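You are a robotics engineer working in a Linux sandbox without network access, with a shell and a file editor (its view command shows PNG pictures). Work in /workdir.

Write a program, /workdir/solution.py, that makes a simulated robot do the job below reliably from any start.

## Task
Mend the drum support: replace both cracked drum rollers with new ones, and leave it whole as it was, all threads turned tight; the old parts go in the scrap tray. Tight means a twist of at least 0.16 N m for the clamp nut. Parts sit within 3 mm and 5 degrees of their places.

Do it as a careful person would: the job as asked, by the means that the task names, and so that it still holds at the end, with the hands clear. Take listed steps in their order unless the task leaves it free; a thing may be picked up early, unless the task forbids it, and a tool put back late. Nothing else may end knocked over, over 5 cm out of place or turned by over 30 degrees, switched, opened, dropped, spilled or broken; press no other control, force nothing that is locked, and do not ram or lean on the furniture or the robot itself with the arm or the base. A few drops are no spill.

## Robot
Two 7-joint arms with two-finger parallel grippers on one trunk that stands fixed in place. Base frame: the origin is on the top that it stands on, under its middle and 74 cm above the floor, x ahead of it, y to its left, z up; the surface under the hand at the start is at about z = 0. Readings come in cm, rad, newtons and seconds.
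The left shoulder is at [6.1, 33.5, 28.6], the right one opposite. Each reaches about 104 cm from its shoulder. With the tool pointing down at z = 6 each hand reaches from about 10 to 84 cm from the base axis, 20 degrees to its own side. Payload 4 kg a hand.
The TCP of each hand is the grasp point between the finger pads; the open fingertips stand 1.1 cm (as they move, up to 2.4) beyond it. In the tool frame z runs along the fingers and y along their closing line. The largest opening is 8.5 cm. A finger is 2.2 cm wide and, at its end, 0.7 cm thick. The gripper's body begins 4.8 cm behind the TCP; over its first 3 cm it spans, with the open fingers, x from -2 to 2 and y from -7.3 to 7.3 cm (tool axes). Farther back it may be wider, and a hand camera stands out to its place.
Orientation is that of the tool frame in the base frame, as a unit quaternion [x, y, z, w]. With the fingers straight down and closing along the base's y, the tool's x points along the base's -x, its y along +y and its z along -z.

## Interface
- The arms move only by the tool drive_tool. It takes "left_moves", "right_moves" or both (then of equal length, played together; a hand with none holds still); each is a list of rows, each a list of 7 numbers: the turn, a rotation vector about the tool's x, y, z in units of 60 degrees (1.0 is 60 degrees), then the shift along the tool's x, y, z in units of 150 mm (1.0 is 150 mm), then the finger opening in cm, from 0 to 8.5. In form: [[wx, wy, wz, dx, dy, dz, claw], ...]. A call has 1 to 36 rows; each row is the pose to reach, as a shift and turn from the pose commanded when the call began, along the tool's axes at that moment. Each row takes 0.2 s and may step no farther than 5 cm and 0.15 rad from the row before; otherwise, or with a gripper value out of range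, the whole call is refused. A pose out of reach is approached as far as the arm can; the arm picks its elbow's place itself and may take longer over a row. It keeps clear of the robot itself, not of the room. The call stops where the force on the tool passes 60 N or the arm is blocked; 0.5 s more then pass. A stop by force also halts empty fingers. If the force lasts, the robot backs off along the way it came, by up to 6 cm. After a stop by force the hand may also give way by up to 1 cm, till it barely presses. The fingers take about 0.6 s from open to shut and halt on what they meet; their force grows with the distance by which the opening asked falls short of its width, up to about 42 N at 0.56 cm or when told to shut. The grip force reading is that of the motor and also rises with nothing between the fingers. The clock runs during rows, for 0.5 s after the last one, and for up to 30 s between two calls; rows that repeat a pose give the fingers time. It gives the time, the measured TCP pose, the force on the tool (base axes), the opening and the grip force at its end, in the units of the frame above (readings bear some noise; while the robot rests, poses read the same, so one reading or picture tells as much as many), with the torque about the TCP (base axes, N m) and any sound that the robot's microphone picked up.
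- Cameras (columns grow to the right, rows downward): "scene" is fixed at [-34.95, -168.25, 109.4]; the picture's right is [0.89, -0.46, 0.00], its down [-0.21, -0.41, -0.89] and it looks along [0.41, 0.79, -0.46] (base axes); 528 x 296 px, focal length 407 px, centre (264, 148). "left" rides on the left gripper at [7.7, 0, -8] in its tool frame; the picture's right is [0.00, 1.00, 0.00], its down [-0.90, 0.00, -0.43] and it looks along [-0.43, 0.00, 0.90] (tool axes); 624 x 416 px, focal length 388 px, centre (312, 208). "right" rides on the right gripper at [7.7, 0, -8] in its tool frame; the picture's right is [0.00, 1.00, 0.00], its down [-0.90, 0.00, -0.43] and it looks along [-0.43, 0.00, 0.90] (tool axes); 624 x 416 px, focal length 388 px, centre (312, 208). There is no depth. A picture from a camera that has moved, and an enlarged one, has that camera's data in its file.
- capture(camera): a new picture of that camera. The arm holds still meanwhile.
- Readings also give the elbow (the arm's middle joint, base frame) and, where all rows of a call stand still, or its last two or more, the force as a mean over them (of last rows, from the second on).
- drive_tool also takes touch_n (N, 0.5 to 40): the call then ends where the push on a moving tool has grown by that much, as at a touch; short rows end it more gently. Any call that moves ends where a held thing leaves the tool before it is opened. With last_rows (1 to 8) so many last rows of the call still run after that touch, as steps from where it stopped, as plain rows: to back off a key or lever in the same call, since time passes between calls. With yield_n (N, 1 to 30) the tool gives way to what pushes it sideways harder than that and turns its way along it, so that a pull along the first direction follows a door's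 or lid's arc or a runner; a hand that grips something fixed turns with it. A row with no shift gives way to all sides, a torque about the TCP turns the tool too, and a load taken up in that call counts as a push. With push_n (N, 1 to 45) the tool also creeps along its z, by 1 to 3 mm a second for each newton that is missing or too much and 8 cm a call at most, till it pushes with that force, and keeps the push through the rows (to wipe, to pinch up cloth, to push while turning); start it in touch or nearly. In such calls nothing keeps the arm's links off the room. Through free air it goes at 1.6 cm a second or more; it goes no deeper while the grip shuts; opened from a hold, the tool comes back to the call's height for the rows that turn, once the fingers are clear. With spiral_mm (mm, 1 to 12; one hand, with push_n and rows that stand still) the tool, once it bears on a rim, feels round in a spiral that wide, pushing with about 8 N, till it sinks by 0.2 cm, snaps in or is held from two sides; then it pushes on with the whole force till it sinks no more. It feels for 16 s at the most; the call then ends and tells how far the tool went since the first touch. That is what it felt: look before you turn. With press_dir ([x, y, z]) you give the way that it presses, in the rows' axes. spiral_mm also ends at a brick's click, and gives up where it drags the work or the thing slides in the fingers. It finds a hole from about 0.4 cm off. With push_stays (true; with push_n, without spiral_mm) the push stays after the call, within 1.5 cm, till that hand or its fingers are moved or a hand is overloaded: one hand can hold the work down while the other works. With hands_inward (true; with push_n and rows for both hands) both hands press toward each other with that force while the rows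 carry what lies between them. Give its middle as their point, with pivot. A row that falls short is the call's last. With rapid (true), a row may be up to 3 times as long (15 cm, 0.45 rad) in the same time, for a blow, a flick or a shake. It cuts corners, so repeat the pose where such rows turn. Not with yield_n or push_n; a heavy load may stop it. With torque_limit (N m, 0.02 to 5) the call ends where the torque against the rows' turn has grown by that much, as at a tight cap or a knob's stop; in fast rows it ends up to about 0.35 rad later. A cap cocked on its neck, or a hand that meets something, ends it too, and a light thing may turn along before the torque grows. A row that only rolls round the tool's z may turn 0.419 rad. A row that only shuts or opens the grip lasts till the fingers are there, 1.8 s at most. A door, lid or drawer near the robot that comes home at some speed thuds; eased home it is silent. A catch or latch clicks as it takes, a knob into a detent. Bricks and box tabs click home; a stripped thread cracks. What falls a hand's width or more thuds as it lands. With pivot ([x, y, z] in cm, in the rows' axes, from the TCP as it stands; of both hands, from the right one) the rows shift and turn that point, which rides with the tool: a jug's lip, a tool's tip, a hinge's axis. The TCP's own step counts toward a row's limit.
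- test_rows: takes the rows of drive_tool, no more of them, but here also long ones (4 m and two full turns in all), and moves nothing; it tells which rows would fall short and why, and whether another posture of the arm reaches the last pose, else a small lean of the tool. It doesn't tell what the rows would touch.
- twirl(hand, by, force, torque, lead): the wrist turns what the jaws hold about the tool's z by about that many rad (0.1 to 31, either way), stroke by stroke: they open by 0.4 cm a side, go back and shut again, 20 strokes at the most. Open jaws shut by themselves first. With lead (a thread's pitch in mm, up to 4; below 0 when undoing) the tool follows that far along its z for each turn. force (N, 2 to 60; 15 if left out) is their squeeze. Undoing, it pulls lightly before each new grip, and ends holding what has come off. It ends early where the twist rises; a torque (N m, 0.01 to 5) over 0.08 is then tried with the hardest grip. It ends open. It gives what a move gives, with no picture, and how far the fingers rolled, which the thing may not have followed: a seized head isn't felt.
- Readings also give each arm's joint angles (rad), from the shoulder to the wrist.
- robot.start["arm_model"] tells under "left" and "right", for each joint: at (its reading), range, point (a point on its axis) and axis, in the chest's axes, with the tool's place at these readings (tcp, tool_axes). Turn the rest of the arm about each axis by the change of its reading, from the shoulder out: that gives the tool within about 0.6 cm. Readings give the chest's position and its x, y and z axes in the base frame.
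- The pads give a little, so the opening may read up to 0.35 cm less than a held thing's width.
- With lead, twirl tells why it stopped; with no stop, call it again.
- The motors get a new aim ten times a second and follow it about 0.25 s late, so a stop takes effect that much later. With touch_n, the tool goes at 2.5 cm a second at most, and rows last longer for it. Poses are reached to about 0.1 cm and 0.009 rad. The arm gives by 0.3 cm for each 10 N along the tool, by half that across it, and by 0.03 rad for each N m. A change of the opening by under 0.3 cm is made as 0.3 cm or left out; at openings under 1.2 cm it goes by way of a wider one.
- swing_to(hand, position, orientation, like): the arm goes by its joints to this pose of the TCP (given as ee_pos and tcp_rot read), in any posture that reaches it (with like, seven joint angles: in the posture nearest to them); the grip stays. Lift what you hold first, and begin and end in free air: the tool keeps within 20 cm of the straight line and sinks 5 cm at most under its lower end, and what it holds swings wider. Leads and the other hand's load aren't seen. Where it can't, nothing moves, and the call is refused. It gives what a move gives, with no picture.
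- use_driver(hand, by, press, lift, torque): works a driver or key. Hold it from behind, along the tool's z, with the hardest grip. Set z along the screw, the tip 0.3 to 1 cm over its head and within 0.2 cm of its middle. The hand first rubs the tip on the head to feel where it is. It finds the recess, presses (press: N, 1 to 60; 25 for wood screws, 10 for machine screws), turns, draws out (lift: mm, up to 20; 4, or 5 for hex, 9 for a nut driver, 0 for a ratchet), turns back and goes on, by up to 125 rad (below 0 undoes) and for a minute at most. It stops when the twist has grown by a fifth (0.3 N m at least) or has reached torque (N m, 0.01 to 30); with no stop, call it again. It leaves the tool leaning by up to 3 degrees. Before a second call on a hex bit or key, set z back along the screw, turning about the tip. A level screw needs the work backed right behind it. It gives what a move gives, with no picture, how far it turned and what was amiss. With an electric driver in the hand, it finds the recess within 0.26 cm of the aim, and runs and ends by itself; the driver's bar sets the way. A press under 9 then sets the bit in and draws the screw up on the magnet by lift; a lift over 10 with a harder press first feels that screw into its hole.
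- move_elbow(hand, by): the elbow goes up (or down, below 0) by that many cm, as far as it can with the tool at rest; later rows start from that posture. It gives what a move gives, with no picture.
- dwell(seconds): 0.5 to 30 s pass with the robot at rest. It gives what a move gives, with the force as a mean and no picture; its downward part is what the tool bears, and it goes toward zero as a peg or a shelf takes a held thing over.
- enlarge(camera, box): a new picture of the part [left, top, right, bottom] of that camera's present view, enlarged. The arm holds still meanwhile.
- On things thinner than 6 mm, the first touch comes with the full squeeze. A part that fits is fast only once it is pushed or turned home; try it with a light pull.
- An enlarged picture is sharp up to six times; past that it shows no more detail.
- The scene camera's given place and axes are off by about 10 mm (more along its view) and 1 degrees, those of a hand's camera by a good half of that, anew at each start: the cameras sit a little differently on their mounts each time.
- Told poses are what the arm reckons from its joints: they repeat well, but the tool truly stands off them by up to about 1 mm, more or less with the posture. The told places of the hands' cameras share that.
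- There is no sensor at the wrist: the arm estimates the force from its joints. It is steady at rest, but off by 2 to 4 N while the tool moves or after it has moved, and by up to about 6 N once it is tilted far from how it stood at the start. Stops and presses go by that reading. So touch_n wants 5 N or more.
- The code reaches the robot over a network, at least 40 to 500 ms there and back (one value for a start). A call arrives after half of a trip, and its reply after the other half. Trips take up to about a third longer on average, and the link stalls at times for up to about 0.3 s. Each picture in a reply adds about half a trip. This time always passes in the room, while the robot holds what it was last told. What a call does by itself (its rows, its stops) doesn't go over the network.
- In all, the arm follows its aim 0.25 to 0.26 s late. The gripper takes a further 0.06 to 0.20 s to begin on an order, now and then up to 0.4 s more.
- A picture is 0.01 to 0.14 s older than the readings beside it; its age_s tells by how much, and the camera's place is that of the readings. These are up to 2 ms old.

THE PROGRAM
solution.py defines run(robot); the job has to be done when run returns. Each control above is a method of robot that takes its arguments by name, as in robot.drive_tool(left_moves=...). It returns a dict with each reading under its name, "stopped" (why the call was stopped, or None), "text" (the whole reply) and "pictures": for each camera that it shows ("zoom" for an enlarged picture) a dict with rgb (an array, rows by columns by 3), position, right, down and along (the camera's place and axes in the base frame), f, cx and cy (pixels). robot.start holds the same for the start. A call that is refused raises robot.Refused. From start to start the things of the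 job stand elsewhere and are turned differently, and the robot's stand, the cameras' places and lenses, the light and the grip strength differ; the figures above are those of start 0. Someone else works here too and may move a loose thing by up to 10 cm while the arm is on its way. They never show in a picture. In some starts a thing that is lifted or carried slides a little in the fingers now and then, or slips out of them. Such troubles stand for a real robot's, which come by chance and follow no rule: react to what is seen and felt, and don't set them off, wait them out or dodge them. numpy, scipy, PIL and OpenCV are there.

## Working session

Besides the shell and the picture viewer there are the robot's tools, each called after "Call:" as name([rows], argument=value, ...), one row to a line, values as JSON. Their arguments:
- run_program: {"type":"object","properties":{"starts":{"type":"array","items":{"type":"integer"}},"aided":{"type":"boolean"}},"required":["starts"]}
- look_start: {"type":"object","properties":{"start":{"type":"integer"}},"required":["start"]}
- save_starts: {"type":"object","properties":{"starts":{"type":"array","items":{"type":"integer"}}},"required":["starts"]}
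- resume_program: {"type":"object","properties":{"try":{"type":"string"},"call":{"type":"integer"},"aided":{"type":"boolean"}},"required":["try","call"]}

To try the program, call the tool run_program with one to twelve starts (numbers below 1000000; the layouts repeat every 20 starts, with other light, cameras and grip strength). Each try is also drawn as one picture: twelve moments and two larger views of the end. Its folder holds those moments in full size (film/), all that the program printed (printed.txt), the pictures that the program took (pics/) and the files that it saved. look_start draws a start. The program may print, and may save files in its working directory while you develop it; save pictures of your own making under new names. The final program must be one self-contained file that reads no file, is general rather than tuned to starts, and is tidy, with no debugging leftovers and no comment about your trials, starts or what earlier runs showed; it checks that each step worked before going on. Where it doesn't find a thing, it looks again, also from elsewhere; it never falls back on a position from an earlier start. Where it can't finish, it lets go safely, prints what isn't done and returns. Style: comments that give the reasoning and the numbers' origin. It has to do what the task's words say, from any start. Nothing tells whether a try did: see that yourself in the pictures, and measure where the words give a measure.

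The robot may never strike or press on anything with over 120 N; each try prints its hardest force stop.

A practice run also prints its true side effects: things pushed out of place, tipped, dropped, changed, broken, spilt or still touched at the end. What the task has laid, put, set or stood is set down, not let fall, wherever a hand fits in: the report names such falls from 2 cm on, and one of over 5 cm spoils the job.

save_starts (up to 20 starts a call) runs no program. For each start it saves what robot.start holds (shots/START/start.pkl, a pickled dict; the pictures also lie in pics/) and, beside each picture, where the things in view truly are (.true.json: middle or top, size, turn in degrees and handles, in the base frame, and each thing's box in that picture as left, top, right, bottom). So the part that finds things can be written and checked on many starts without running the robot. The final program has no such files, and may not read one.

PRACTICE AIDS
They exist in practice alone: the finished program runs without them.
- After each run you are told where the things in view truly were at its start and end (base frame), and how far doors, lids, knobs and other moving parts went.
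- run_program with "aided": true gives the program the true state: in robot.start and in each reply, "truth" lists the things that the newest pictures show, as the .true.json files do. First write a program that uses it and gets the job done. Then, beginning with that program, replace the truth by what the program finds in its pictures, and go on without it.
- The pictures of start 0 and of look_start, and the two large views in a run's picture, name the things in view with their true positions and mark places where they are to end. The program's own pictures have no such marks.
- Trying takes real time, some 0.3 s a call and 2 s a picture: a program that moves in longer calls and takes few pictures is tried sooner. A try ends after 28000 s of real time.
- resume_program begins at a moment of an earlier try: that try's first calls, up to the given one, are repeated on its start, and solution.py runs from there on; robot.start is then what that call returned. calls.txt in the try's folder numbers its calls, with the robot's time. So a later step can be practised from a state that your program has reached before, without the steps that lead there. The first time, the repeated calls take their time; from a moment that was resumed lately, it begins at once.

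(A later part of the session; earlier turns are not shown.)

```bash
cd /workdir && cat src/c_arm.py
```

```text
# ------------------------------------------------------------------------------------------ moving

class Arm:
    """One arm with its camera.  Yaw is kept unwrapped, since the last joint has end stops."""

    def __init__(self, robot, side):
        self.robot, self.side = robot, side
        self.sign = 1 if side == "left" else -1
        self.shoulder = np.array([6.1, self.sign * 33.5, 28.6])
        self.mount = np.zeros(6)        # error of the camera's told place and axes
        self.table = 0.0                # the table's height as this arm reckons it
        self.studs = None               # the studs' tips as this arm reckons them
        self.wood = np.array([0.2, 0.42, 5.0])      # tone of the table, till a picture tells it
        self.part, self.hold = None, None           # what it holds; its middle in the tool's frame
        self.level = 0.0                            # the lean at which the held part is level
        self.spin = 0.0                             # from the hand's yaw to that part's heading
        self.opening, self.lean = 8.5, 0.0
        self.reply = robot.start
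        self.adopt_pose()

    @property
    def told_position(self):
        return np.array(self.reply[self.side + "_ee_pos"], float)

    @property
    def position(self):
        return self.told_position - self.table * UP

    @property
    def axes(self):
        return Rotation.from_quat(self.reply[self.side + "_tcp_rot"]).as_matrix()

    @property
    def width(self):
        return self.reply[self.side + "_width"]

    @property
    def joints(self):
        return self.reply[self.side + "_joint angles"]

    @property
    def twisted(self):
        """The arm picks its own posture.  With the upper arm rolled this far it can flip over
        on a later move, and the first joint then runs into its end stop."""
        return abs(self.joints[2]) > 1.1

    @property
    def flipped(self):
        return self.twisted and self.joints[1] < 0

    def yaw_at(self, point, turn):
        """The yaw with the last joint `turn` away from one end stop; 10 to 330 is its range."""
        return heading_of(point - self.shoulder) + self.sign * turn

    def adopt_pose(self):
        """Take the measured pose as the commanded one, as the robot does after a stop."""
        self.aim, self.aim_axes = self.position, self.axes
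        roll = np.degrees(self.joints[6])
        self.yaw = nearest_turn(heading_of(self.axes[:, 1]) - 90, self.yaw_at(self.aim, 170 - roll))

    def strain(self, tcp, yaw=0.0, lean=0.0):
        """0 in mid reach and 1 at its ends, on the way between this pose and the travel height."""
        wrists = [at_height(tcp, z) - WRIST * tool_axes(yaw, lean)[:, 2]
                  for z in (tcp[2], max(tcp[2], TRAVEL_Z))]
        return max(abs(2 * norm(w - self.shoulder) - sum(REACH)) for w in wrists) / np.ptp(REACH)

    def load_boxes(self):
        if self.part is None:
            return []
        kind = self.part.kind
        half = np.array([BAR_LENGTH / 2 if kind is BAR else kind.radius, kind.radius, kind.height / 2])
        return [(self.hold - half, self.hold + half)]

    def look(self, at=None, radius=0.0):
        """A picture; with `at`, enlarged (four times at most) to this radius about that point."""
        if at is not None:
            ray = camera_rays((at - self.position) @ self.axes, self.mount)
            half = PICTURE / 2 * np.clip(FOCAL * radius / ray[2] / (PICTURE[1] / 2), 0.25, 1)
            middle = np.clip(PICTURE / 2 + FOCAL * ray[:2] / ray[2], half, PICTURE - half)
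            box = [int(round(edge)) for edge in (*(middle - half), *(middle + half))]
            if half[1] < 0.4 * PICTURE[1]:
                return View(self, self.robot.enlarge(camera=self.side, box=box)["pictures"]["zoom"])
        return View(self, self.robot.capture(camera=self.side)["pictures"][self.side])

    def drive(self, target, yaw=None, lean=None, step=4.0, rest=0, **options):
        """A straight move.  Returns why it was stopped, or None."""
        yaw, lean = self.yaw if yaw is None else yaw, self.lean if lean is None else lean
        start, angles = self.aim, np.array([self.yaw, self.lean])
        turn = np.array([yaw, lean]) - angles
        askew = Rotation.from_matrix(self.aim_axes @ tool_axes(*angles).T).as_rotvec()
        # A row may turn by 0.15 rad (8.6 degrees).
        count = 1 + int(max(norm(target - start) / step, (norm(turn) + np.degrees(norm(askew))) / 8))
        poses = [(start + t * (target - start),
                  Rotation.from_rotvec((1 - t) * askew).as_matrix() @ tool_axes(*(angles + t * turn)))
                 for t in [*np.arange(1, count + 1) / count, *[1.0] * rest]]
        most = 20 if norm(turn) > 160 else 36       # rows in a call, which turns under half a turn
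        stopped = None
        while poses and not stopped:
            batch, poses = poses[:most], poses[most:]
            rows = [[*Rotation.from_matrix(self.aim_axes.T @ axes).as_rotvec() / np.radians(60),
                     *self.aim_axes.T @ (point - self.aim) / 15, self.opening] for point, axes in batch]
            self.reply = self.robot.drive_tool(
                **{self.side + "_moves": np.array(rows).tolist()}, **options)
            self.aim, self.aim_axes = batch[-1]
            stopped = self.reply["stopped"]
        self.yaw, self.lean = yaw, lean
        if stopped or "push_n" in options or not self.arrived():
            self.adopt_pose()
        # The pads give by up to 0.35; a narrower reading means that the part is gone.
        if self.part and self.width < 2 * self.part.kind.radius - 0.6:
            name, self.part = self.part.kind.name, None
            raise Slipped(f"the {name} slipped out of the fingers")
        return stopped

    def arrived(self):
        """Whether the tool stands where it was sent, give or take the joints' friction."""
        askew = Rotation.from_matrix(self.axes @ self.aim_axes.T).magnitude()
        return norm(self.position - self.aim) < 0.25 and askew < 0.02

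    def go(self, target, yaw=None, lean=None):
        """A move through free air, checked.  Falling short isn't told as a stop."""
        yaw, lean = self.yaw if yaw is None else yaw, self.lean if lean is None else lean
        for _ in range(3):
            stopped = self.drive(target, yaw, lean)
            if not stopped and norm(self.position - target) < 0.25 and abs(self.yaw - yaw) < 1.5:
                return
        raise Stuck(f"the {self.side} hand did not get to {np.round(target, 1)}")

    def rise(self):
        """Straight up to the travel height; gently at first, as a part may be on its axle."""
        if self.aim[2] < TRAVEL_Z - 0.3:
            self.drive(at_height(self.aim, TRAVEL_Z), step=1.0)

    def raise_elbow(self):
        self.reply = self.robot.move_elbow(hand=self.side, by=30)
        if not self.arrived():
            self.adopt_pose()

    def untwist(self):
        """With the upper arm upright, the first and the third joint can turn against each other
        while the hand stays where it is."""
        plain = list(self.joints)
        plain[0], plain[2] = -self.sign * np.radians(heading_of(self.aim - self.shoulder)), 0.0
        with suppress(self.robot.Refused):
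            self.reply = self.robot.swing_to(
                hand=self.side, position=self.told_position.tolist(),
                orientation=self.reply[self.side + "_tcp_rot"], like=plain)
            self.adopt_pose()

    def feel(self, target):
        """Move slowly toward the target.  Returns whether something was met on the way.
        The force reading wanders, so a touch counts only when it comes again at the same place."""
        yaw, last = self.yaw, None
        for _ in range(8):
            if not self.drive(target, yaw, step=0.35, touch_n=TOUCH):
                return False
            if last is not None and abs(self.position[2] - last) < 0.12:
                break
            last = self.position[2]
        return True

    def set_fingers(self, opening):
        self.opening = min(opening, 8.5)
        self.drive(self.aim, rest=2)

    def release(self):
        """Open just enough to be clear of the part."""
        self.part = None
        self.set_fingers(self.width + 1.4)

    def twirl(self, **options):
        """Returns why the turning stopped, or an empty text."""
        self.reply = self.robot.twirl(hand=self.side, **options)
        self.opening = min(self.width, 8.5)
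        self.adopt_pose()
        return self.reply["stopped"] or ""
```

```bash
cd /workdir && cat src/d_room.py
```

```text
# --------------------------------------------------------------------------------------- the table

@dataclass(eq=False)
class Part:
    kind: Kind
    axle: int           # where it belongs: 0 right, 1 left, None for the bar
    at: np.ndarray      # middle of its foot, were it level
    fitted: bool        # whether it is on the support
    heading: float = 0.0    # of the bar's left end, or of the axis of a part that lies on its side
    tilt: float = 0.0       # how far it is tipped that way

    @property
    def flat(self):
        """Whether it lies flat on the table."""
        return not self.tilt and self.at[2] < 1


def disc(middle, radius):
    points = level_grid(middle, radius, 0.4)
    return points[np.linalg.norm(points - middle, axis=-1) <= radius + 0.1]


def block(middle, heading, length, width, rim=None):
    """Points on a level rectangle; with `rim`, only on a border of that width."""
    along, across = np.meshgrid(np.linspace(-0.5, 0.5, int(length / 0.4) + 1) * length,
                                np.linspace(-0.5, 0.5, int(width / 0.4) + 1) * width)
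    keep = np.minimum(length / 2 - abs(along), width / 2 - abs(across)) <= (rim or width)
    return (middle + along[keep][:, None] * level_vector(heading)
            + across[keep][:, None] * level_vector(heading + 90))


class Table:
    """What stands on the table, mapped in the support's frame."""
    STEP = 0.5

    def __init__(self, studs):
        self.origin = at_height(np.mean(studs, 0), 0)
        self.n = level_vector(nearest_turn(heading_of(studs[1] - studs[0]) + 90,
                                           heading_of(self.origin), 180))
        self.u = np.cross(UP, self.n)
        self.us, self.ns = np.meshgrid(np.arange(-60, 70, self.STEP),
                                       np.arange(-45, 40, self.STEP), indexing="ij")
        self.cells = self.point(self.us[..., None], self.ns[..., None])
        self.bare = np.zeros(self.us.shape, bool)
        self.leaflet = np.zeros(self.us.shape)      # its height over each cell
        self.tray, self.tray_heading = None, 0.0
        self.parts = []

    def point(self, u, n, z=0.0):
        return self.origin + u * self.u + n * self.n + z * UP

    def place(self, point):
        return (point - self.origin) @ self.u, (point - self.origin) @ self.n

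    def cell(self, point):
        u, n = self.place(point)
        index = np.round([(u - self.us[0, 0]) / self.STEP, (n - self.ns[0, 0]) / self.STEP])
        return tuple(np.clip(index.astype(int).T, 0, np.array(self.us.shape) - 1).T)

    def within(self, polygon):
        corners = np.array(self.cell(np.array([self.point(*corner) for corner in polygon])))
        mask = np.zeros(self.us.shape, np.uint8)
        return cv2.fillConvexPoly(mask, corners[::-1].T.astype(np.int32), 1) > 0

    def in_tray(self, point):
        return all(abs((point - self.tray) @ level_vector(self.tray_heading + turn)) < size / 2 - 1.5
                   for turn, size in zip((0, 90), TRAY_SIZE))

    def twin_at(self, part, point):
        """Whether the other part of this kind is known to be at that point."""
        return any(norm((point - other.at)[:2]) < 1.6 * part.kind.radius for other in self.parts
                   if other.kind is part.kind and other is not part)

    def floor(self, point):
        """The height of what a part would lie on here."""
        if self.within(PLATE)[self.cell(point)]:
            return PLATE_Z
        return TRAY_FLOOR if self.in_tray(point) else 0.0

    def map_out(self, views):
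        """A cell is bare if any view shows wood there.  Behind the support, a large patch that
        is never wood and mostly paper is the leaflet, which rises from its front edge."""
        wood, pale = (np.any([v.shows(self.cells) & v.colour(name, self.cells) for v in views], 0)
                      for name in ("wood", "pale"))
        support = np.any([self.within(outline) for outline in (PLATE, *BATTENS)], 0)
        self.bare = ndimage.binary_closing(wood & ~support)
        paper = ndimage.binary_opening(pale & ~wood & (self.ns > 11), iterations=2)
        labels, count = ndimage.label(paper)
        self.leaflet[:] = 0
        for label in range(1, count + 1):
            outline = np.argwhere(labels == label)[:, ::-1].astype(np.int32)
            if len(outline) * self.STEP ** 2 > 40:
                hull = cv2.fillConvexPoly(np.zeros(paper.shape, np.uint8), cv2.convexHull(outline), 1)
                slope = hull * (np.cumsum(hull, 1) + 1) * self.STEP * LEAFLET_SLOPE
                self.leaflet = np.maximum(self.leaflet, np.minimum(slope, LEAFLET_Z))

    def obstacles(self, but=None):
        """Points on the tops of everything that a hand could meet."""
        raised = self.leaflet > 0
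        things = [self.cells[raised] + self.leaflet[raised][:, None] * UP,
                  self.cells[self.within(PLATE)] + PLATE_Z * UP,
                  *(self.cells[self.within(batten)] + (PLATE_Z - 0.3) * UP for batten in BATTENS),
                  disc(self.point(0, PULLEY_N, PULLEY_Z), PULLEY_RADIUS),
                  *(disc(self.point(u, 0, z), 0.6) for u in AXLE_U for z in np.arange(3, 11.5)),
                  block(at_height(self.tray, TRAY_SIZE[2]), self.tray_heading, *TRAY_SIZE[:2], rim=0.45),
                  *(disc(np.array([6.1, y, z]), 5.0)[::3]       # the arms' own columns
                    for y in (-33.5, 33.5) for z in np.arange(2, 44, 3))]
        for part in self.parts:
            if part is not but:
                top = part.at + part.kind.height * UP
                things.append(block(top, part.heading, BAR_LENGTH, 2 * BAR.radius)
                              if part.kind is BAR else disc(top, part.kind.radius))
        return np.concatenate(things)

    def free_spot(self, part, wish, usable):
        """The bare spot in front of the support that is nearest to the wish and passes `usable`."""
        free = self.bare.copy()
        free[self.cell(self.obstacles(but=part))] = False
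        room = ndimage.distance_transform_edt(np.pad(free, 1))[1:-1, 1:-1] * self.STEP
        if part.kind is BAR:        # it is laid down parallel to u
            room = ndimage.minimum_filter1d(room, int(BAR_LENGTH / self.STEP), 0)
        # Room for the open fingers, and to spare if the table has it.
        for spare in (4.5, 2.5):
            spots = self.cells[(room > part.kind.opening / 2 + spare) & (self.ns < 0)][::3]
            for spot in spots[np.argsort(np.linalg.norm(spots - wish, axis=1))]:
                if usable(spot):
                    return spot
        raise Trouble(f"there is no free spot for the {part.kind.name}")


def clearance(points, tcp, yaw, lean, opening):
    """How near the hand in this pose comes to any of the points."""
    local = ((points - tcp) @ tool_axes(yaw, lean))[:, None]
    low, high = hand_boxes(opening).transpose(1, 0, 2)
    outside = np.maximum(np.maximum(low - local, local - high), 0)
    return float(np.sqrt((outside ** 2).sum(-1).min(initial=100.0)))
```

```bash
cd /workdir && cat src/e_job.py
```

```text
# ----------------------------------------------------------------------------------------- the job

ASIDE, SCRAP, FIT = "aside", "scrap", "fit"
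MOST_LEAN = 32          # the camera, lowered that far, is still 1 cm above the TCP
# Views of a stud for the calibration: height, turn, shift ahead and shift sideways.  The turns
# tell the camera's place from the stud's, and the heights and shifts its tilt from its place.
NEAR_VIEWS = ((22, 40, 0, 0), (15, 40, 0, 0), (15, 130, 0, 0), (15, 220, 0, 0), (15, 305, 0, 0),
              (20, 130, 0, 6), (20, 130, 0, -6), (20, 40, 5, 0), (17, 40, -4, 0))
FAR_VIEWS = ((15, 40, 0, 0), (15, 130, 0, 0), (15, 40, -5, 0))


def grip_point(kind, foot, yaw, lean=0.0):
    """Where the TCP goes to hold a part that has its foot here."""
    axes = tool_axes(yaw, lean)
    return (foot + kind.height / 2 * UP - (kind.grip - kind.height / 2) * axes[:, 2]
            + (BAR_OFFSET if kind is BAR else 0) * axes[:, 0])


def level_lean(part, yaw, lean):
    """The lean that brings the part level, if it is gripped in this pose.  Either face may be up."""
    return nearest_turn(lean - part.tilt * round(np.cos(np.radians(yaw - part.heading))), 0, 180)


def hole_offset(kind, yaw):
    """From a part's middle to its hole; of the bar's two, to the one under the camera."""
    return (AXLE_U[0] if kind is BAR else 0) * level_vector(yaw)


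class Job:
    def __init__(self, robot):
        self.robot = robot
        self.arms = [Arm(robot, "right"), Arm(robot, "left")]
        self.working = None     # the arm that is over the table; the other one is parked
        self.table = None

    # ---- getting about

    def park(self, arm):
        """Up beside its own shoulder: clear of the work and of the other arm."""
        spot = np.array([29.0, arm.sign * 49.6, 38.0])
        if arm.part:        # up first, as far as it gets: the bar sticks far out
            with suppress(Stuck):
                self.route(arm, at_height(arm.aim, SURVEY_Z), arm.yaw, arm.lean)
        self.route(arm, spot, arm.yaw_at(spot, 40), 0.0)
        if arm.twisted:
            arm.untwist()

    def travel(self, arm, target, yaw, lean=0.0):
        """Bring this arm to the target, or to the travel height above it."""
        if self.working not in (arm, None):
            self.park(self.working)
        self.working = arm
        target = at_height(target, max(target[2], TRAVEL_Z))
        with suppress(Stuck):
            self.route(arm, target, yaw, lean)
            if not arm.flipped:
                return
        if arm.twisted:
            self.park(arm)
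        self.route(arm, target, yaw, lean)

    def route(self, arm, target, yaw, lean):
        """Low places near the leaflet are entered and left from the front, without turning."""
        def front_of(point):
            n = self.table.place(point)[1] if self.table else 0
            return point - n * self.table.n if n > 7 and point[2] < SURVEY_Z - 1 else None

        arm.rise()
        if norm(target - arm.aim) > 4 or abs(yaw - arm.yaw) > 20:
            if arm.twisted:
                arm.raise_elbow()
            if front_of(arm.aim) is not None:
                arm.go(front_of(arm.aim))
            if front_of(target) is not None:
                arm.go(front_of(target), yaw, lean)
        arm.go(target, yaw, lean)

    def look_round(self, point, turns=(25, 80, 135, 190, 245, 300), back=0.0):
        """Views all round from high above the point, by the arm that reaches it best.
        With `back`, the hand stands off by that much and looks at the point from all sides."""
        arm = min(self.arms, key=lambda arm: arm.strain(at_height(point, SURVEY_Z)))
        arm.opening = 8.5
        for turn in turns:
            spot = at_height(point - back * level_vector(arm.yaw_at(point, turn)), SURVEY_Z)
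            spot[0] = max(spot[0], 28.0)        # clear of the arms' columns
            while arm.strain(spot) > 0.95:
                spot = spot + at_height(arm.shoulder - spot, 0) * 0.05
            with suppress(Trouble):             # a view from as far as the arm got serves too
                self.travel(arm, spot, arm.yaw_at(spot, turn))
            yield arm.look()

    # ---- finding things

    def find_support(self):
        """Roughly, as the cameras aren't calibrated yet.  The hands stay above the leaflet."""
        def views():
            yield from first
            for spot in ((35, -12), (35, 12), (55, -20), (55, 20)):
                yield from self.look_round(np.array([*spot, 0.0]), (25, 115, 205, 295))

        first = [View(arm, self.robot.start["pictures"][arm.side]) for arm in self.arms]
        for arm in self.arms:
            arm.go(at_height(arm.aim, max(arm.aim[2], SURVEY_Z)))
            self.park(arm)
        studs = next(filter(None, map(find_studs, views())), None)
        if studs is None:
            raise Trouble("the support is not to be seen")
        self.table = Table(studs)

    def calibrate(self, arm):
        """Fit the camera's mounting and the studs' places to views of the studs' tips.

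        Each arm keeps its own figures, so its own errors cancel when it goes to what it saw."""
        rough = np.array([self.table.point(u, 0, TIP_Z) for u in AXLE_U])
        arm.studs, sightings = rough, []

        def misses(x):
            tips = [at_height(xy, TIP_Z) for xy in x[6:].reshape(2, 2)]
            return np.array([(view.pixels(tips[axle], x[:6]) - pixel) * scale
                             for view, axle, pixel, scale in sightings])

        def solve():
            # A sighting is good to 0.3 mm; the mounting is off by about 7 mm and 0.01 rad.
            start = np.r_[np.zeros(6), rough[:, :2].ravel()]
            spread = np.r_[[0.7] * 3, [0.01] * 3, [3.0] * 4]
            x = least_squares(lambda x: np.r_[misses(x).ravel() / 0.03, (x - start) / spread],
                              start, loss="soft_l1", f_scale=2.0, x_scale=spread).x
            arm.mount = x[:6]
            arm.studs = np.array([at_height(xy, TIP_Z) for xy in x[6:].reshape(2, 2)])
            return np.linalg.norm(misses(x), axis=1)

        near = int(np.argmin([arm.strain(stud) for stud in rough]))
        for axle, poses in ((near, NEAR_VIEWS), (1 - near, FAR_VIEWS)):
            for z, turn, ahead, sideways in poses:
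                stud = arm.studs[axle]
                yaw = arm.yaw_at(stud, turn)
                tcp = at_height(stud, z) + ahead * level_vector(yaw) + sideways * level_vector(yaw + 90)
                if arm.strain(tcp) > 1:
                    continue
                self.travel(arm, tcp, yaw)
                view = arm.look(stud, 4.5)
                for nut in find_round(view, NUT, at_height(stud, NUT.seat), 3.0)[:1]:
                    tip, _ = fit_rims(view, at_height(nut, TIP_Z), STUD_RIMS, 1.0)
                    sightings.append((view, axle, view.pixels(tip), norm(tip - view.eye()) / view.focal))
                    solve()
        if len(sightings) < 5 or (solve() < 0.1).sum() < 5:
            raise Trouble(f"the {arm.side} camera could not be calibrated")

        # A touch of the shut fingers on the tip ties the arm's heights to the support's.
        stud, fingertip = arm.studs[near], hand_boxes(0)[0, 1, 2]
        arm.opening = 0.0
        self.travel(arm, at_height(stud, TRAVEL_Z + 1.5), arm.yaw_at(stud, 40))
        if not arm.feel(stud + (fingertip - 2) * UP):
            raise Trouble("the stud is not where it was seen")
        arm.table = arm.position[2] - TIP_Z - fingertip
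        arm.aim = arm.aim - arm.table * UP
        arm.rise()
        arm.set_fingers(8.5)
        solve()

    def survey(self):
        """Calibrate both hands, map the table, and find the tray and the new rollers."""
        views = []
        for arm, u in zip(self.arms, (-18, 22)):
            views += self.look_round(self.table.point(u, -3))
            self.calibrate(arm)
            self.table = Table(arm.studs)
        table = self.table
        further = [(0, -18), (40, 0), (0, 8), (-35, -10), (30, -22)]
        while True:
            table.map_out(views)
            table.tray, table.tray_heading, share = find_slab(views, "red", TRAY_SIZE, table.origin, 55)
            rollers = self.new_rollers(views)
            if share > 0.7 and len(rollers) == 2:
                break
            if not further:
                raise Trouble("the scrap tray or a new roller is not to be seen")
            views += self.look_round(table.point(*further.pop(0)))

        table.parts = [Part(kind, axle, table.point(u, 0, kind.seat), True)
                       for kind in (NUT, SPACER, OLD_ROLLER) for axle, u in enumerate(AXLE_U)]
        table.parts.append(Part(BAR, None, table.point(0, 0, BAR.seat), True, heading_of(table.u)))
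        table.parts += [Part(NEW_ROLLER, axle, at, False)
                        for axle, at in enumerate(sorted(rollers, key=table.place))]

    def new_rollers(self, views):
        """The two blue hubs that most views agree on.  Those printed on the leaflet lie above
        the table, so no two views put them at the same place."""
        seen = [at for view in views for at in find_round(view, NEW_ROLLER, at_height(view.tcp, 0), 50)]
        rollers = []
        while seen and len(rollers) < 2:
            group = max(([b for b in seen if norm(a - b) < 1.5] for a in seen), key=len)
            middle = np.median(group, 0)
            if len(group) > 1 and self.table.leaflet[self.table.cell(middle)] < 5:
                rollers.append(middle)
            seen = [at for at in seen if norm(at - middle) > 4]
        return rollers

    def sight(self, view, part, span):
        """Look in this view for a part that lies loose.  Notes where it is, if it shows."""
        kind, around = part.kind, part.at
        if kind is BAR:
            size = (BAR_LENGTH, 2 * BAR.radius, BAR.height)
            middle, heading, share = find_slab([view], "orange", size, around, span)
            if share < 0.6:
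                return False
            holes = [fit_rims(view, middle + u * level_vector(heading) + BAR.height * UP, BAR.rims)[0]
                     for u in AXLE_U]
            if abs(norm(holes[1] - holes[0]) - np.ptp(AXLE_U)) < 0.3:
                middle, heading = np.mean(holes, 0) - BAR.height * UP, heading_of(holes[1] - holes[0])
            part.at, part.heading = middle, nearest_turn(heading, part.heading, 180)
            return True
        for at in sorted(find_round(view, kind, around, span), key=lambda at: norm(at - around)):
            if not self.table.twin_at(part, at):
                top, clarity = fit_rims(view, at + kind.height * UP, kind.rims)
                if clarity > CLEAR:
                    part.at = top - kind.height * UP
                    return True
        return False

    def make_out(self, part, point):
        """Look at the point from all sides.  Returns the middle, tilt and heading of the part,
        if it shows near there in whatever pose, or else None."""
        kind, table = part.kind, self.table
        views = list(self.look_round(point, back=10))
        places = [place for place in cross_rays(views, kind, at_height(point, 3), 25)
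                  if table.leaflet[table.cell(place)] < 5]
        if kind is BAR:
            for a, b in itertools.permutations(places, 2):
                if abs(norm(b - a) - BAR_LENGTH) < 1.5 and (b - a) @ level_vector(part.heading) >= 0:
                    dip = np.degrees(np.arcsin((a - b)[2] / norm(a - b)))
                    return (a + b) / 2, dip if abs(dip) > 4 else 0.0, heading_of(b - a)
            return None
        places = [place for place in places if not table.twin_at(part, place)][:6]
        fits = [fit_outline([view for view in views if view.shows(place[None])[0]] or views, kind, place)
                for place in places]
        best = max(fits, key=lambda fit: fit[0], default=(0,))
        return best[1:] if best[0] > 0.38 else None      # parts score 0.43 to 0.8, look-alikes 0.3

    def search(self, part):
        """Find a part that is not where it was: round that place, then all over the table.
        It may lie on its side, on top of something, or back on its axle."""
        kind, table = part.kind, self.table
        others = [table.point(u, n) for u, n in ((0, -18), (-27, -12), (27, -12), (0, 3), (32, 10), (-30, 10))]
        for point in (part.at, *others):
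            pose = self.make_out(part, point)
            if pose and norm((pose[0] - point)[:2]) > 8:    # seen from one side only, so far
                pose = self.make_out(part, pose[0])
            if pose:
                break
        else:
            raise Trouble(f"the {kind.name} is not to be seen")
        middle, part.tilt, part.heading = pose
        part.at = middle - kind.height / 2 * UP
        seat = self.seat(self.working, part)
        part.fitted = not part.tilt and norm((part.at - seat)[:2]) < 0.7
        # Heights are seen to 0.4 only, so a part that is near a known surface lies on that.
        rest = seat[2] if part.fitted else table.floor(middle)
        rest += kind.radius - kind.height / 2 if part.tilt == 90 else 0
        if abs(part.at[2] - rest) < 0.6:
            part.at = at_height(part.at, rest)

    # ---- choosing how to hold a part

    def seat(self, arm, part):
        """Where the part's foot belongs on the support."""
        studs = arm.studs if part.kind is BAR else arm.studs[[part.axle]]
        return at_height(studs.mean(0), part.kind.seat)

    def grips(self, arm, part, foot, heading, leans=(0,), opening=None):
        """The hand's poses that hold the part at this place, as (cost, TCP, yaw, lean).

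        The cost grows as the arm nears the end of its reach and the hand nears other things."""
        kind = part.kind
        points = self.table.obstacles(but=part)
        apart = np.linalg.norm((points - foot)[:, :2], axis=1)
        points = points[(points[:, 2] > foot[2] + 0.2) & (apart > kind.radius) & (apart < 22)]
        if kind is BAR or part.tilt:
            yaws = [nearest_turn(heading + end, arm.yaw_at(foot, 170)) for end in (0, 180)]
        else:
            yaws = [arm.yaw_at(foot, turn) for turn in range(25, 320, 10)]
        for lean, yaw in itertools.product(leans, yaws):
            tcp = grip_point(kind, foot, yaw, lean)
            strain = arm.strain(tcp, yaw, lean)
            turn = arm.sign * (yaw - arm.yaw_at(foot, 0))
            if strain <= 1 and 10 <= turn <= 330:
                gap = clearance(points, tcp, yaw, lean, opening or kind.opening)
                crowding = 6 * max(0, 1.0 - gap) + 0.2 * max(0, 2.5 - gap)
                askew = abs(level_lean(part, yaw, lean)) / 40
                yield strain + crowding + askew + abs(turn - 45) / 2000, tcp, yaw, lean

    def destination(self, arm, part, goal):
        return self.seat(arm, part) if goal == FIT else self.table.tray

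    def goal_strain(self, arm, part, goal):
        if goal == ASIDE:
            return 0.0
< truncated lines 298-332 >
...      return min(options, key=cost)[2:]

    # ---- handling

    def approach(self, part, goal):
        """Bring a hand over the part.  Returns the arm and the TCP for the grip, or None if the
        part turns out to lie elsewhere."""
        arm, tcp, yaw, lean = self.plan_pick(part, goal)
        if part.flat:
            before = part.at
            if part.kind is BAR:    # seen from its side, both of its holes show
                sides = (nearest_turn(part.heading + side, arm.yaw_at(before, 170)) for side in (90, -90))
                self.travel(arm, before, min(sides, key=lambda side: abs(side - yaw)))
            else:
                self.travel(arm, tcp, yaw, lean)
            if not self.sight(arm.look(), part, 13):
                self.search(part)
            if norm(part.at - before) > 1.5 or not part.flat:
                return None
            if part.kind is BAR:
                yaw = nearest_turn(part.heading, yaw, 180)
            tcp = grip_point(part.kind, part.at, yaw, lean)
        arm.opening = part.kind.opening
        self.travel(arm, tcp, yaw, lean)
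        return arm, tcp

    def lies_ready(self, arm, part, tcp):
        """A last look, with the fingertips 0.8 above a loose part's top.  It may have been moved
        while the hand came down, and a finger that lands on its edge would flip it."""
        if arm.feel(tcp + 2.1 * UP):
            return False
        top = part.at + part.kind.height * UP + hole_offset(part.kind, arm.yaw)
        return fit_rims(arm.look(), top, part.kind.rims)[1] > CLEAR

    def pick(self, part, goal):
        """Take the part and lift it."""
        kind, doubts = part.kind, 0
        for _ in range(8):
            arm, tcp = self.approach(part, goal) or (None, None)
            if arm is None:
                continue
            # If it keeps showing from above but not from close by, it is too dark there.
            if not part.flat or doubts > 2 or self.lies_ready(arm, part, tcp):
                arm.feel(tcp)
                if arm.position[2] < tcp[2] + 0.3:
                    arm.set_fingers(0.0)
                    if abs(arm.width - 2 * kind.radius) < 0.4:
                        return self.lift(arm, part, self.foot_of(arm, part))
                    arm.set_fingers(kind.opening)
            arm.rise()
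            doubts += 1
            if not part.flat or doubts > 1:
                self.search(part)
        raise Trouble(f"the {kind.name} could not be gripped")

    def lift(self, arm, part, foot):
        """The fingers have centred the part between them; note how it sits, and go up."""
        middle = foot + part.kind.height / 2 * UP
        arm.part, arm.hold = part, (middle - arm.position) @ arm.axes * (1, 0, 1)
        arm.level, arm.spin = level_lean(part, arm.yaw, arm.lean), part.heading - arm.yaw
        if part.fitted and part.kind is OLD_ROLLER:
            self.leave_washer(arm, foot)
        part.fitted, part.tilt = False, 0.0
        arm.rise()
        return arm

    def leave_washer(self, arm, seat):
        """The thin washer can cling to the roller's hub.  So it is looked for on its seat while
        the roller is still round the stud, and shaken off there, where it can only slide back."""
        near_half = seat + 0.95 * CIRCLE[CIRCLE @ level_vector(arm.yaw) < 0]
        top = at_height(arm.aim, TIP_Z - 0.7 + OLD_ROLLER.grip)
        arm.drive(top, step=1.0)
        for _ in range(6):
            if arm.look().colour("brass", near_half).mean() > 0.5:
                return
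            for dip in (2.3, 0.0) * 3:      # down to the axle's shoulder
                arm.drive(top - dip * UP)
        print("A thrust washer is not to be seen on its seat.")

    def unscrew(self, nut):
        """Turn the nut off its stud and lift it."""
        for _ in range(2):
            arm, tcp = self.approach(nut, ASIDE)
            if arm.feel(tcp) and arm.position[2] > tcp[2] + 0.3:
                continue
            for _ in range(5):      # a call makes 2.5 turns at most
                if "come off" in arm.twirl(by=-20, lead=-PITCH, force=40):
                    arm.opening = 0.0
                    return self.lift(arm, nut, arm.position - NUT.grip * UP)
        raise Trouble("a clamp nut does not come off")

    def set_down(self, arm, foot, yaw, lean):
        """Lower the held part till it stands, and let go.  Not if it meets something higher up.
        One that lay on its side comes down on its edge, well past the point of tipping flat."""
        part, askew = arm.part, np.radians(abs(lean - arm.level))
        middle = foot + (part.kind.height / 2 * np.cos(askew) + part.kind.radius * np.sin(askew)) * UP
        tcp = middle - tool_axes(yaw, lean) @ arm.hold
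        self.travel(arm, tcp, yaw, lean)
        stands = arm.feel(tcp - 0.8 * UP) and arm.position[2] < tcp[2] + 0.9
        if stands:
            part.at = at_height(arm.position + arm.axes @ arm.hold, foot[2])
            part.heading = arm.yaw + arm.spin
            arm.release()
        arm.rise()
        return stands

    def set_aside(self, arm, part, goal):
        """Lay the part on a bare spot, from which the arm that suits its goal can take it."""
        table = self.table
        taker = min(self.arms, key=lambda other: self.goal_strain(other, part, goal if goal != ASIDE else FIT))
        u = 0 if part.kind is BAR else AXLE_U[part.axle]
        wish = table.point(2 * u, -14) if goal == ASIDE else table.point(u, -18)

        def usable(spot):
            tcp = spot + part.kind.grip * UP
            return max(taker.strain(tcp), arm.strain(tcp)) < 0.8

        for _ in range(4):
            spot = table.free_spot(part, wish, usable)
            if self.set_down(arm, spot, *self.best_pose(arm, spot, heading_of(table.u))):
                return
            table.bare[table.cell(disc(spot, 4.0))] = False
        raise Trouble(f"the {part.kind.name} could not be set down")

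    def watch_tray(self, arm):
        """A view from right above the tray, which may have been moved.  Notes where it stands."""
        table = self.table
        for attempt in range(6):
            sides = sorted((nearest_turn(table.tray_heading + side, arm.yaw_at(table.tray, 170))
                            for side in (90, -90)), key=lambda yaw: abs(yaw - arm.yaw_at(table.tray, 100)))
            self.travel(arm, table.tray, sides[attempt // 2 % 2])
            view, before = arm.look(), table.tray
            middle, heading, share = find_slab([view], "red", TRAY_SIZE, before, 14)
            if share > 0.15:
                table.tray, table.tray_heading = middle, heading
            if share > 0.25 and norm(middle - before) < 1.0:
                return view
        raise Trouble("the scrap tray is not to be seen")

    def scrapped(self, view):
        """The old rollers that this view shows inside the tray."""
        table = self.table
        return [at for at in find_round(view, OLD_ROLLER, at_height(table.tray, TRAY_FLOOR), 9)
                if table.in_tray(at)]

    def scrap(self, arm, part):
        """Stand the roller in the emptier end of the tray.  Returns whether it is seen there."""
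        table = self.table
        others = [other for other in table.parts
                  if other.kind is OLD_ROLLER and other is not part and not other.fitted]
        for _ in range(4):
            view = self.watch_tray(arm)

            def redness(end):
                points = disc(end + 1.5 * UP, 2.5)
                return (view.colour("red", points) & view.shows(points)).sum() / max(view.shows(points).sum(), 1)

            taken, free = sorted((at_height(table.tray, TRAY_FLOOR) + end * level_vector(table.tray_heading)
                                  for end in (-4.2, 4.2)), key=redness)
            for other in others:
                other.at = taken
            if self.set_down(arm, free, *self.best_pose(arm, free, opening=7.3)):
                arm.opening = 8.5
                return len(self.scrapped(self.watch_tray(arm))) > len(others) or table.in_tray(part.at)
        raise Trouble("the cracked roller could not be set down in the tray")

    def hole_in_hand(self, arm):
        """From the TCP to the top of the held part's hole."""
        kind = arm.part.kind
        top = arm.position + arm.axes @ arm.hold + kind.height / 2 * UP + hole_offset(kind, arm.yaw)
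        seen, clarity = fit_rims(arm.look(top, max(kind.radius, 1.8)), top, kind.rims, 1.0)
        return (seen if clarity > CLEAR else top) - arm.position

    def fit(self, arm, part):
        """Lower the part over its stud, and let go only once it is down on its seat.
        Returns whether it is in place."""
        kind, foot = part.kind, self.seat(arm, part)
        yaw, _ = self.best_pose(arm, foot, heading_of(arm.studs[1] - arm.studs[0]))
        bottom = (THREAD_START if kind is NUT else kind.seat) + kind.height / 2 + arm.hold[2]
        self.travel(arm, foot - tool_axes(yaw) @ arm.hold, yaw)
        for _ in range(2):
            tcp = at_height(foot + hole_offset(kind, yaw) - self.hole_in_hand(arm), bottom)
            self.travel(arm, tcp, yaw)
            # The hole has under 1 mm of play, the arm lands within 1 mm: it may catch on the
            # stud's tip or on the axle's shoulder.  Then a push helps, or feeling round for the way.
            for groping in ({}, {"spiral_mm": 4}, {"spiral_mm": 4}, {"spiral_mm": 4}):
                touched = arm.feel(tcp - 0.8 * UP)
                if arm.position[2] > bottom + 0.45:
                    arm.drive(arm.aim, rest=2, push_n=10, **groping)
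                    tcp = at_height(arm.aim, bottom)
                if touched and arm.position[2] < bottom + 0.45:
                    arm.release()
                    part.at, part.fitted, part.heading = foot, True, yaw + arm.spin
                    if kind is NUT:
                        return self.tighten(arm, part)
                    arm.rise()
                    return True
            arm.rise()
        return False

    def tighten(self, arm, nut):
        """Run the nut down from the start of its thread till the twist rises to TIGHT.
        Returns whether it is then down on the bar, too."""
        stud = arm.studs[nut.axle]
        arm.go(at_height(stud, THREAD_START + NUT.grip + 0.1), arm.yaw_at(stud, 40))
        tight = any("torque asked" in arm.twirl(by=16, lead=PITCH, force=20, torque=TIGHT)
                    for _ in range(4))      # 2.5 turns each
        arm.opening = 8.5
        arm.rise()
        if tight and abs(self.proud(arm, nut)) < 0.3:
            return True
        self.search(nut)
        return False

    def proud(self, arm, part):
        """How far the part's top stands above where it belongs.  On its axle it can't move
        sideways, so a shift in the slanting view is a matter of height."""
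        top = self.seat(arm, part) + part.kind.height * UP
        view = arm.look(top, part.kind.radius + 2)
        ray = top - view.eye()
        seen, _ = fit_rims(view, top, part.kind.rims, 1.0)
        return -ray[2] * ((seen - top)[:2] @ ray[:2]) / (ray[:2] @ ray[:2])

    def bring(self, part, goal):
        """Take the part to its goal.  If the hand can't get it there as it holds it, the part is
        set down and gripped afresh."""
        for _ in range(8):
            try:
                screwed = part.kind is NUT and part.fitted
                arm = self.unscrew(part) if screwed else self.pick(part, goal)
                if goal != ASIDE and not arm.level and self.goal_strain(arm, part, goal) <= 1:
                    if (self.fit if goal == FIT else self.scrap)(arm, part):
                        return
                if arm.part:
                    self.set_aside(arm, part, goal)
                    if goal == ASIDE:
                        return
            except Slipped as slip:
                print(f"{slip}; looking for it")
                arm = self.working
                arm.set_fingers(8.5)
                # One that was still round its stud can only have slid back down.
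                foot = arm.position + arm.axes @ arm.hold - part.kind.height / 2 * UP
                seat = self.seat(arm, part)
                part.fitted = norm((foot - seat)[:2]) < 0.7 and foot[2] < TIP_Z + 0.5
                part.at, part.heading = seat if part.fitted else at_height(foot, 0), arm.yaw + arm.spin
                if not part.fitted or part.kind is NUT:
                    self.search(part)
        raise Trouble(f"the {part.kind.name} does not get to its place")

    # ---- the whole

    def look_over(self):
        """From high above: the bar and both nuts are on, and both old rollers are in the tray."""
        table, arm = self.table, self.arms[0]
        spot = table.point(-14, -8, SURVEY_Z)
        arm.opening = 8.5
        self.travel(arm, spot, nearest_turn(heading_of(table.n), arm.yaw_at(spot, 150)))
        whole = binned = False
        for view in itertools.chain([arm.look()], self.look_round(spot)):
            whole = whole or find_studs(view) is not None
            binned = binned or len(self.scrapped(view)) == 2
            if whole and binned:
                return
        raise Trouble("an old roller is not in the tray" if whole else "the support is not whole")

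    def steps(self):
        """The job as (what, how), in order."""
        def handle(kind, axle, goal):
            return lambda: self.bring(
                next(p for p in self.table.parts if p.kind is kind and p.axle == axle), goal)

        steps = [("find the support", self.find_support), ("survey the table", self.survey)]
        for verb, kind, goal in (
                ("take off", NUT, ASIDE), ("take off", BAR, ASIDE), ("take off", SPACER, ASIDE),
                ("scrap", OLD_ROLLER, SCRAP), ("fit", NEW_ROLLER, FIT), ("refit", SPACER, FIT),
                ("refit", BAR, FIT), ("refit and tighten", NUT, FIT)):
            for axle, side in [(None, "")] if kind is BAR else [(0, "right "), (1, "left ")]:
                steps.append((f"{verb} the {side}{kind.name}", handle(kind, axle, goal)))
        return steps + [("look the work over", self.look_over)]

    def withdraw(self):
        """Set down what a hand still holds, and take the hands clear."""
        arm = self.working
        if arm and arm.part:
            self.set_aside(arm, arm.part, ASIDE)
        if arm:
            self.park(arm)


def run(robot):
    job = Job(robot)
    steps = job.steps()
    try:
        while steps:
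            steps[0][1]()
            steps.pop(0)
    except (Trouble, robot.Refused) as trouble:
        print(f"Stopped: {trouble}.  Not done: {'; '.join(what for what, _ in steps)}.")
        try:
            job.withdraw()
        except (Trouble, robot.Refused) as trouble:
            print(f"The hands could not be taken clear: {trouble}.")
    else:
        print("Both rollers are replaced, the nuts are tight and the old rollers are in the tray.")
```

```bash
cd /workdir && sed -n 290,340p src/e_job.py; cat src/y_state.py src/z_dev.py src/z_inject.py; cat mk.sh mki.sh mkx.sh cut.sh lg.sh; ls; ls runs 2>/dev/null | tail -30
```

```text
                yield strain + crowding + askew + abs(turn - 45) / 2000, tcp, yaw, lean

    def destination(self, arm, part, goal):
        return self.seat(arm, part) if goal == FIT else self.table.tray

    def goal_strain(self, arm, part, goal):
        if goal == ASIDE:
            return 0.0
        spare = 0.2 if goal == SCRAP else 0.0       # for the two ends of the tray
        return arm.strain(self.destination(arm, part, goal) + part.kind.grip * UP) + spare

    def foot_of(self, arm, part):
        return at_height(self.seat(arm, part), part.at[2]) if part.fitted else part.at

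    def plan_pick(self, part, goal):
        """The best arm and pose.  One that can't go on to the goal costs a second handling."""
        # Leaning gets round obstacles and reaches farther, but only a roller is tall enough.
        leans = (0,)
        if part.tilt or part.kind.height > 2 and not part.fitted:
            leans = range(-MOST_LEAN, MOST_LEAN + 1, 8)
        options = []
        for arm in self.arms:
            heading = heading_of(arm.studs[1] - arm.studs[0]) if part.fitted else part.heading
            onward = self.goal_strain(arm, part, goal)
            for cost, tcp, yaw, lean in self.grips(arm, part, self.foot_of(arm, part), heading, leans):
                direct = onward <= 1 and level_lean(part, yaw, lean) == 0
                options.append((cost + (onward if direct else 2.5), arm, tcp, yaw, lean))
        if not options:
            raise Trouble(f"neither hand reaches the {part.kind.name}")
        return min(options, key=lambda option: option[0])[1:]

    def best_pose(self, arm, foot, heading=0.0, opening=None):
        """The yaw and the lean for putting the held part here, as level as the hand can."""
        lean = float(np.clip(arm.level, -MOST_LEAN, MOST_LEAN))
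        options = list(self.grips(arm, arm.part, foot, heading, (lean,), opening))
        if not options:
            raise Trouble(f"the {arm.side} hand does not reach {np.round(foot, 1)}")

        def cost(option):       # the bar keeps its ends as they were, if the wrist allows
            swapped = abs(nearest_turn(option[2] + arm.spin - heading, 0)) > 90
            return option[0] + 2 * (swapped and arm.part.kind is BAR)

        return min(options, key=cost)[2:]

    # ---- handling

    def approach(self, part, goal):
        """Bring a hand over the part.  Returns the arm and the TCP for the grip, or None if the
        part turns out to lie elsewhere."""
        arm, tcp, yaw, lean = self.plan_pick(part, goal)
        if part.flat:

# ======================= development only: rebuild a job from a run's log
def _restore(robot, run, call):
    import re, glob, pickle
    d = glob.glob(f'/workdir/runs/{run}')[0]
    L = open(d + '/log.txt').read().split('\n'); P = pickle.load(open(d + '/log.pkl', 'rb'))
    job = Job(robot)
    for l in L:
        m = re.match(r'\s*CAL (\w+) (\[.*?\]) (\[\[.*?\]\]) table (\S+)', l)
        if m:
            arm = job.arms[m.group(1) == 'left']
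            arm.mount, arm.studs, arm.table = np.array(eval(m.group(2))), np.array(eval(m.group(3))), float(m.group(4))
            arm.wood = [v for v in P['views'] if v['side'] == arm.side][-1]['wood']
            arm.adopt_pose(); arm.opening = min(arm.width, 8.5)
    t = job.table = Table(job.arms[1].studs); t.bare, t.leaflet = P['map']
    m = re.search(r'SURVEY new roller0@(\[.*?\]) new roller1@(\[.*?\]) tray (\[.*?\]) (\S+)', '\n'.join(L))
    t.tray, t.tray_heading = np.array(eval(m.group(3))), float(m.group(4))
    t.parts = [Part(k, a, t.point(u, 0, k.seat), True) for k in (NUT, SPACER, OLD_ROLLER) for a, u in enumerate(AXLE_U)]
    t.parts.append(Part(BAR, None, t.point(0, 0, BAR.seat), True, heading_of(t.u)))
    t.parts += [Part(NEW_ROLLER, a, np.array(eval(m.group(a + 1))), False) for a in (0, 1)]
    cur = None; done = 0
    for l in L:
        m = re.match(r'\s*#(\d+)', l)
        if m and int(m.group(1)) > call: break
        m = re.match(r'> bring  ([a-z ]+?)(\d|None)@', l)
        if m: cur = next(p for p in t.parts if p.kind.name == m.group(1) and p.axle == eval(m.group(2))); done += 1
        m = re.search(r'= set_down  \w+ (\[.*?\]) (\S+).*-> True', l)
        if m: cur.at, cur.heading, cur.fitted = np.array(eval(m.group(1))), float(m.group(2)), False
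    job.working = min(job.arms, key=lambda a: a.position[2])
    return job, done


# ======================= development tracing (not part of the final program)
import pickle as _pk, functools as _ft, traceback as _tb, time as _tm
_F=open('log.txt','w'); _V=[]; _depth=[0]; _N=[0]; _T={}
def _s(x):
    if isinstance(x,np.ndarray): return str(np.round(x,2).tolist()) if x.size<13 else f'<{x.shape}>'
    if isinstance(x,(float,np.floating)): return f'{x:.2f}'
    if isinstance(x,Kind): return x.name
    if isinstance(x,Part): return f'{x.kind.name}{x.axle}@{_s(x.at)}'
    if isinstance(x,Arm): return x.side
    if isinstance(x,View): return f'V{x.idx}'
    if isinstance(x,(tuple,list)): return '('+','.join(_s(y) for y in x[:6])+')'
    if isinstance(x,(Job,Table)) or callable(x): return ''
    return str(x)
def _log(*a): _F.write(' '*_depth[0]+' '.join(str(x) for x in a)+'\n'); _F.flush()
class _Proxy:
    def __init__(s,r): s._r=r; s.start=r.start; s.Refused=r.Refused
    def __getattr__(s,n):
        f=getattr(s._r,n)
        def g(**k):
            try: r=f(**k)
            except s._r.Refused as e: _log('REFUSED',n,e); raise
            _N[0]+=1
            if n in('capture','enlarge'):
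                _T['t']=r.get('truth')
            else:
                h=k.get('hand') or ('left' if 'left_moves' in k else 'right')
                ex=[l[:230] for l in r['text'].split('\n') if not l.startswith(('left_','right_','chest','clock')) and 'allow a turn' not in l]
                ex=['TOUCH' if 'changed by as much as was asked' in l else l for l in ex]
                o={a:b for a,b in k.items() if not a.endswith('moves') and a!='hand'}
                if h+'_ee_pos' in r: _log(f'#{_N[0]}',n[:5],h[0],o or '','t',r['clock'],'p',r[h+'_ee_pos'],'F',r[h+'_force'],'w',r[h+'_width'],'J',np.round(r[h+'_joint angles'],1).tolist(),ex or '')
                else: _log(f'#{_N[0]}',n,ex)
            return r
        return g
_vi=View.__init__
def _vinit(s,arm,pic):
    _vi(s,arm,pic); s.idx=len(_V)
    _V.append(dict(side=arm.side,tcp=s.tcp,w=arm.width,mount=arm.mount.copy(),table=arm.table,wood=arm.wood.copy(),load=s.load,truth=_T.get('t'),call=_N[0],
        pic={**{k:v for k,v in pic.items() if k!='rgb'},'png':cv2.imencode('.png',np.ascontiguousarray(pic['rgb']))[1]}))
    tr=[f"{t['name'].replace('drum ','').replace('axle ','').replace('clamp ','')}{t['centre']}t{t.get('tilt')}" for t in (_T.get('t') or []) if 'centre' in t and norm((np.array(t['centre'])-s.tcp)[:2])<4.5]
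    _log(f'#{_N[0]} V{s.idx}',*(tr if s.tcp[2]<16 else []))
View.__init__=_vinit
_vc=View.colour
def _vcol(s,name,pts):
    r=_vc(s,name,pts)
    if name=='brass':
        c=s.sample(s.rgb,pts); _log('BRASS',round(float(r.mean()),2),np.round(np.median(c,0)),'yellower',np.round(np.percentile(np.log((c[:,1]+4)/(c[:,2]+4))-s.arm.wood[1],[10,50,90]),2))
    return r
View.colour=_vcol
def _wrap(f,name,pre=True):
    @_ft.wraps(f)
    def g(*a,**k):
        if pre: _log('>',name,*[_s(x) for x in a])
        _depth[0]+=1
        try: r=f(*a,**k)
        except Exception as e: _depth[0]-=1; _log('<',name,'RAISED',repr(e)); raise
        _depth[0]-=1
        if not pre and not (name=='fit_rims' and len(a)>3 and a[3]==0.6): _log('=',name,*[_s(x) for x in a[:4] if not isinstance(x,tuple)],'->',_s(r))
        if name=='calibrate': _log('CAL',a[1].side,np.round(a[1].mount,3).tolist(),_s(a[1].studs),'table',_s(a[1].table))
        if name=='search': p=a[1]; _log('FOUND',_s(p),'fitted',p.fitted,'tilt',_s(p.tilt),'head',_s(p.heading),'TRUE',*[f"{t['centre']}t{t.get('tilt')}y{t.get('yaw')}" for t in (_T.get('t') or []) if 'centre' in t and t['name'].split()[-1]==p.kind.name.split()[-1] and norm((np.array(t['centre'])-p.at)[:2])<5])
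        if name=='survey': _log('SURVEY',*[_s(p) for p in a[0].table.parts[-2:]],'tray',_s(a[0].table.tray),a[0].table.tray_heading); _T['map']=(a[0].table.bare.copy(),a[0].table.leaflet.copy())
        return r
    return g
for _n in ('calibrate','survey','find_support','search','pick','unscrew','set_aside','scrap','fit','tighten','bring','withdraw','leave_washer','park','look_over'):
    if hasattr(Job,_n): setattr(Job,_n,_wrap(getattr(Job,_n),_n))
for _n in ('plan_pick','sight','hole_in_hand','set_down','proud','inspect','lies_ready','scrapped','make_out'):
    if hasattr(Job,_n): setattr(Job,_n,_wrap(getattr(Job,_n),_n,False))
for _n in ('fit_rims','find_slab','find_studs','fit_outline'): globals()[_n]=_wrap(globals()[_n],_n,False)
_run=run
def run(robot):
    try: _run(_Proxy(robot))
    except Exception: _log(_tb.format_exc()); print(_tb.format_exc()[-600:])
    finally: _pk.dump(dict(views=_V,map=_T.get('map')),open('log.pkl','wb'))

# ======================= development only: let parts fall, to exercise the recovery
import random as _rd
_INJ = dict(n=0, plan=None, armed=False)
_lift0, _drive0 = Job.lift, Arm.drive
def _lift(self, arm, part, foot):
    if _INJ['plan'] is None:
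        seed = int(abs(self.robot.start['left_force'][0]) * 1e3 + self.robot.start['pictures']['left']['rgb'].sum())
        _INJ['rng'] = r = _rd.Random(seed)
        _INJ['plan'] = {k: r.choice([3, 3.5, 4, 4.5, 5]) for k in r.sample(range(15), 4)}
    _INJ['armed'] = _INJ['plan'].get(_INJ['n']); _INJ['n'] += 1
    return _lift0(self, arm, part, foot)
def _drive(self, target, *a, **k):
    h = _INJ['armed']
    if h and self.part:
        _INJ['armed'] = False
        print('inject', self.part.kind.name, self.part.axle, 'from z', round(self.aim[2], 1), 'at', h)
        _log('INJECT', self.part.kind.name, h)
        w = min(self.width + 0.9, 8.5); n = int(h / 0.9)
        rows = [[0, 0, 0, *(self.aim_axes.T @ (UP * 0.9 * (i + 1)) / 15), 0.0 if i < n else w] for i in range(n + 3)]
        self.reply = self.robot.drive_tool(**{self.side + '_moves': np.array(rows).tolist()})
        self.adopt_pose(); self.opening = 0.0
        return _drive0(self, self.aim, rest=3)
    return _drive0(self, target, *a, **k)
Job.lift, Arm.drive = _lift, _drive
#!/bin/sh
cd /workdir; cat src/[a-e]_*.py > main.py
if [ "$1" = final ]; then cp main.py solution.py; else cat main.py src/z_dev.py > solution.py; fi
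python -m py_compile solution.py && wc -l main.py
#!/bin/sh
# dev build with drops injected
cd /workdir; cat src/[a-e]_*.py > main.py; cat main.py src/z_inject.py src/z_dev.py > solution.py; python -m py_compile solution.py
#!/bin/sh
# experiment build: main + state restore + given experiment (defines run) + tracing
cd /workdir; cat src/[a-e]_*.py > main.py; cat main.py src/y_state.py $1 src/z_dev.py > solution.py; python -m py_compile solution.py
#!/bin/sh
# cut.sh RUN FROM-PATTERN [n lines] [width]
sed -n "/$2/,\$p" runs/$1/log.txt | grep -v "= fit_rims" | sed 's/{.touch_n.: 6.0} /T /; s/ J \[[^]]*\]//; s/hand out of reach, approached as far as the arm can//' | head -${3:-60} | cut -c1-${4:-190}
#!/bin/sh
# compact view of a run's log
sed 's/ J \[[^]]*\]//; s/{.touch_n.: 6.0} /T /' runs/$1*/log.txt | grep -v "drive .  t .*w [0-9.]* $" | grep -v "> park" | cut -c1-${2:-200}
__pycache__
a.txt
b.txt
cal0.pkl
cut.sh
exp6.pkl
exp7.pkl
last.py
lg.sh
lib0.py
lib1.py
lst.py
main.py
mk.sh
mki.sh
mkx.sh
mont.py
obs0.pkl
off.py
pics
runs
scan.py
shots
showlog.py
solution.py
src
src_012
start0
sv.py
t1.py
t10.py
t11.py
t12.py
t13.py
t14.py
t2.py
t3.py
t4.py
t5.py
t6.py
t7.py
t8.py
t9.py
tile.py
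v
x1.py
x2.py
x3.py
012_start31
012_start34
012_start35
012_start36
012_start37
012_start38
013_start29
014_start29
015_start29
016_start13
016_start7
017_start7
018_start29
019_start29
020_start29
021_start29
022_start29
023_start29
024_start23
024_start24
024_start27
024_start30
024_start32
024_start39
024_start40
024_start42
024_start45
024_start48
024_start53
024_start57
```

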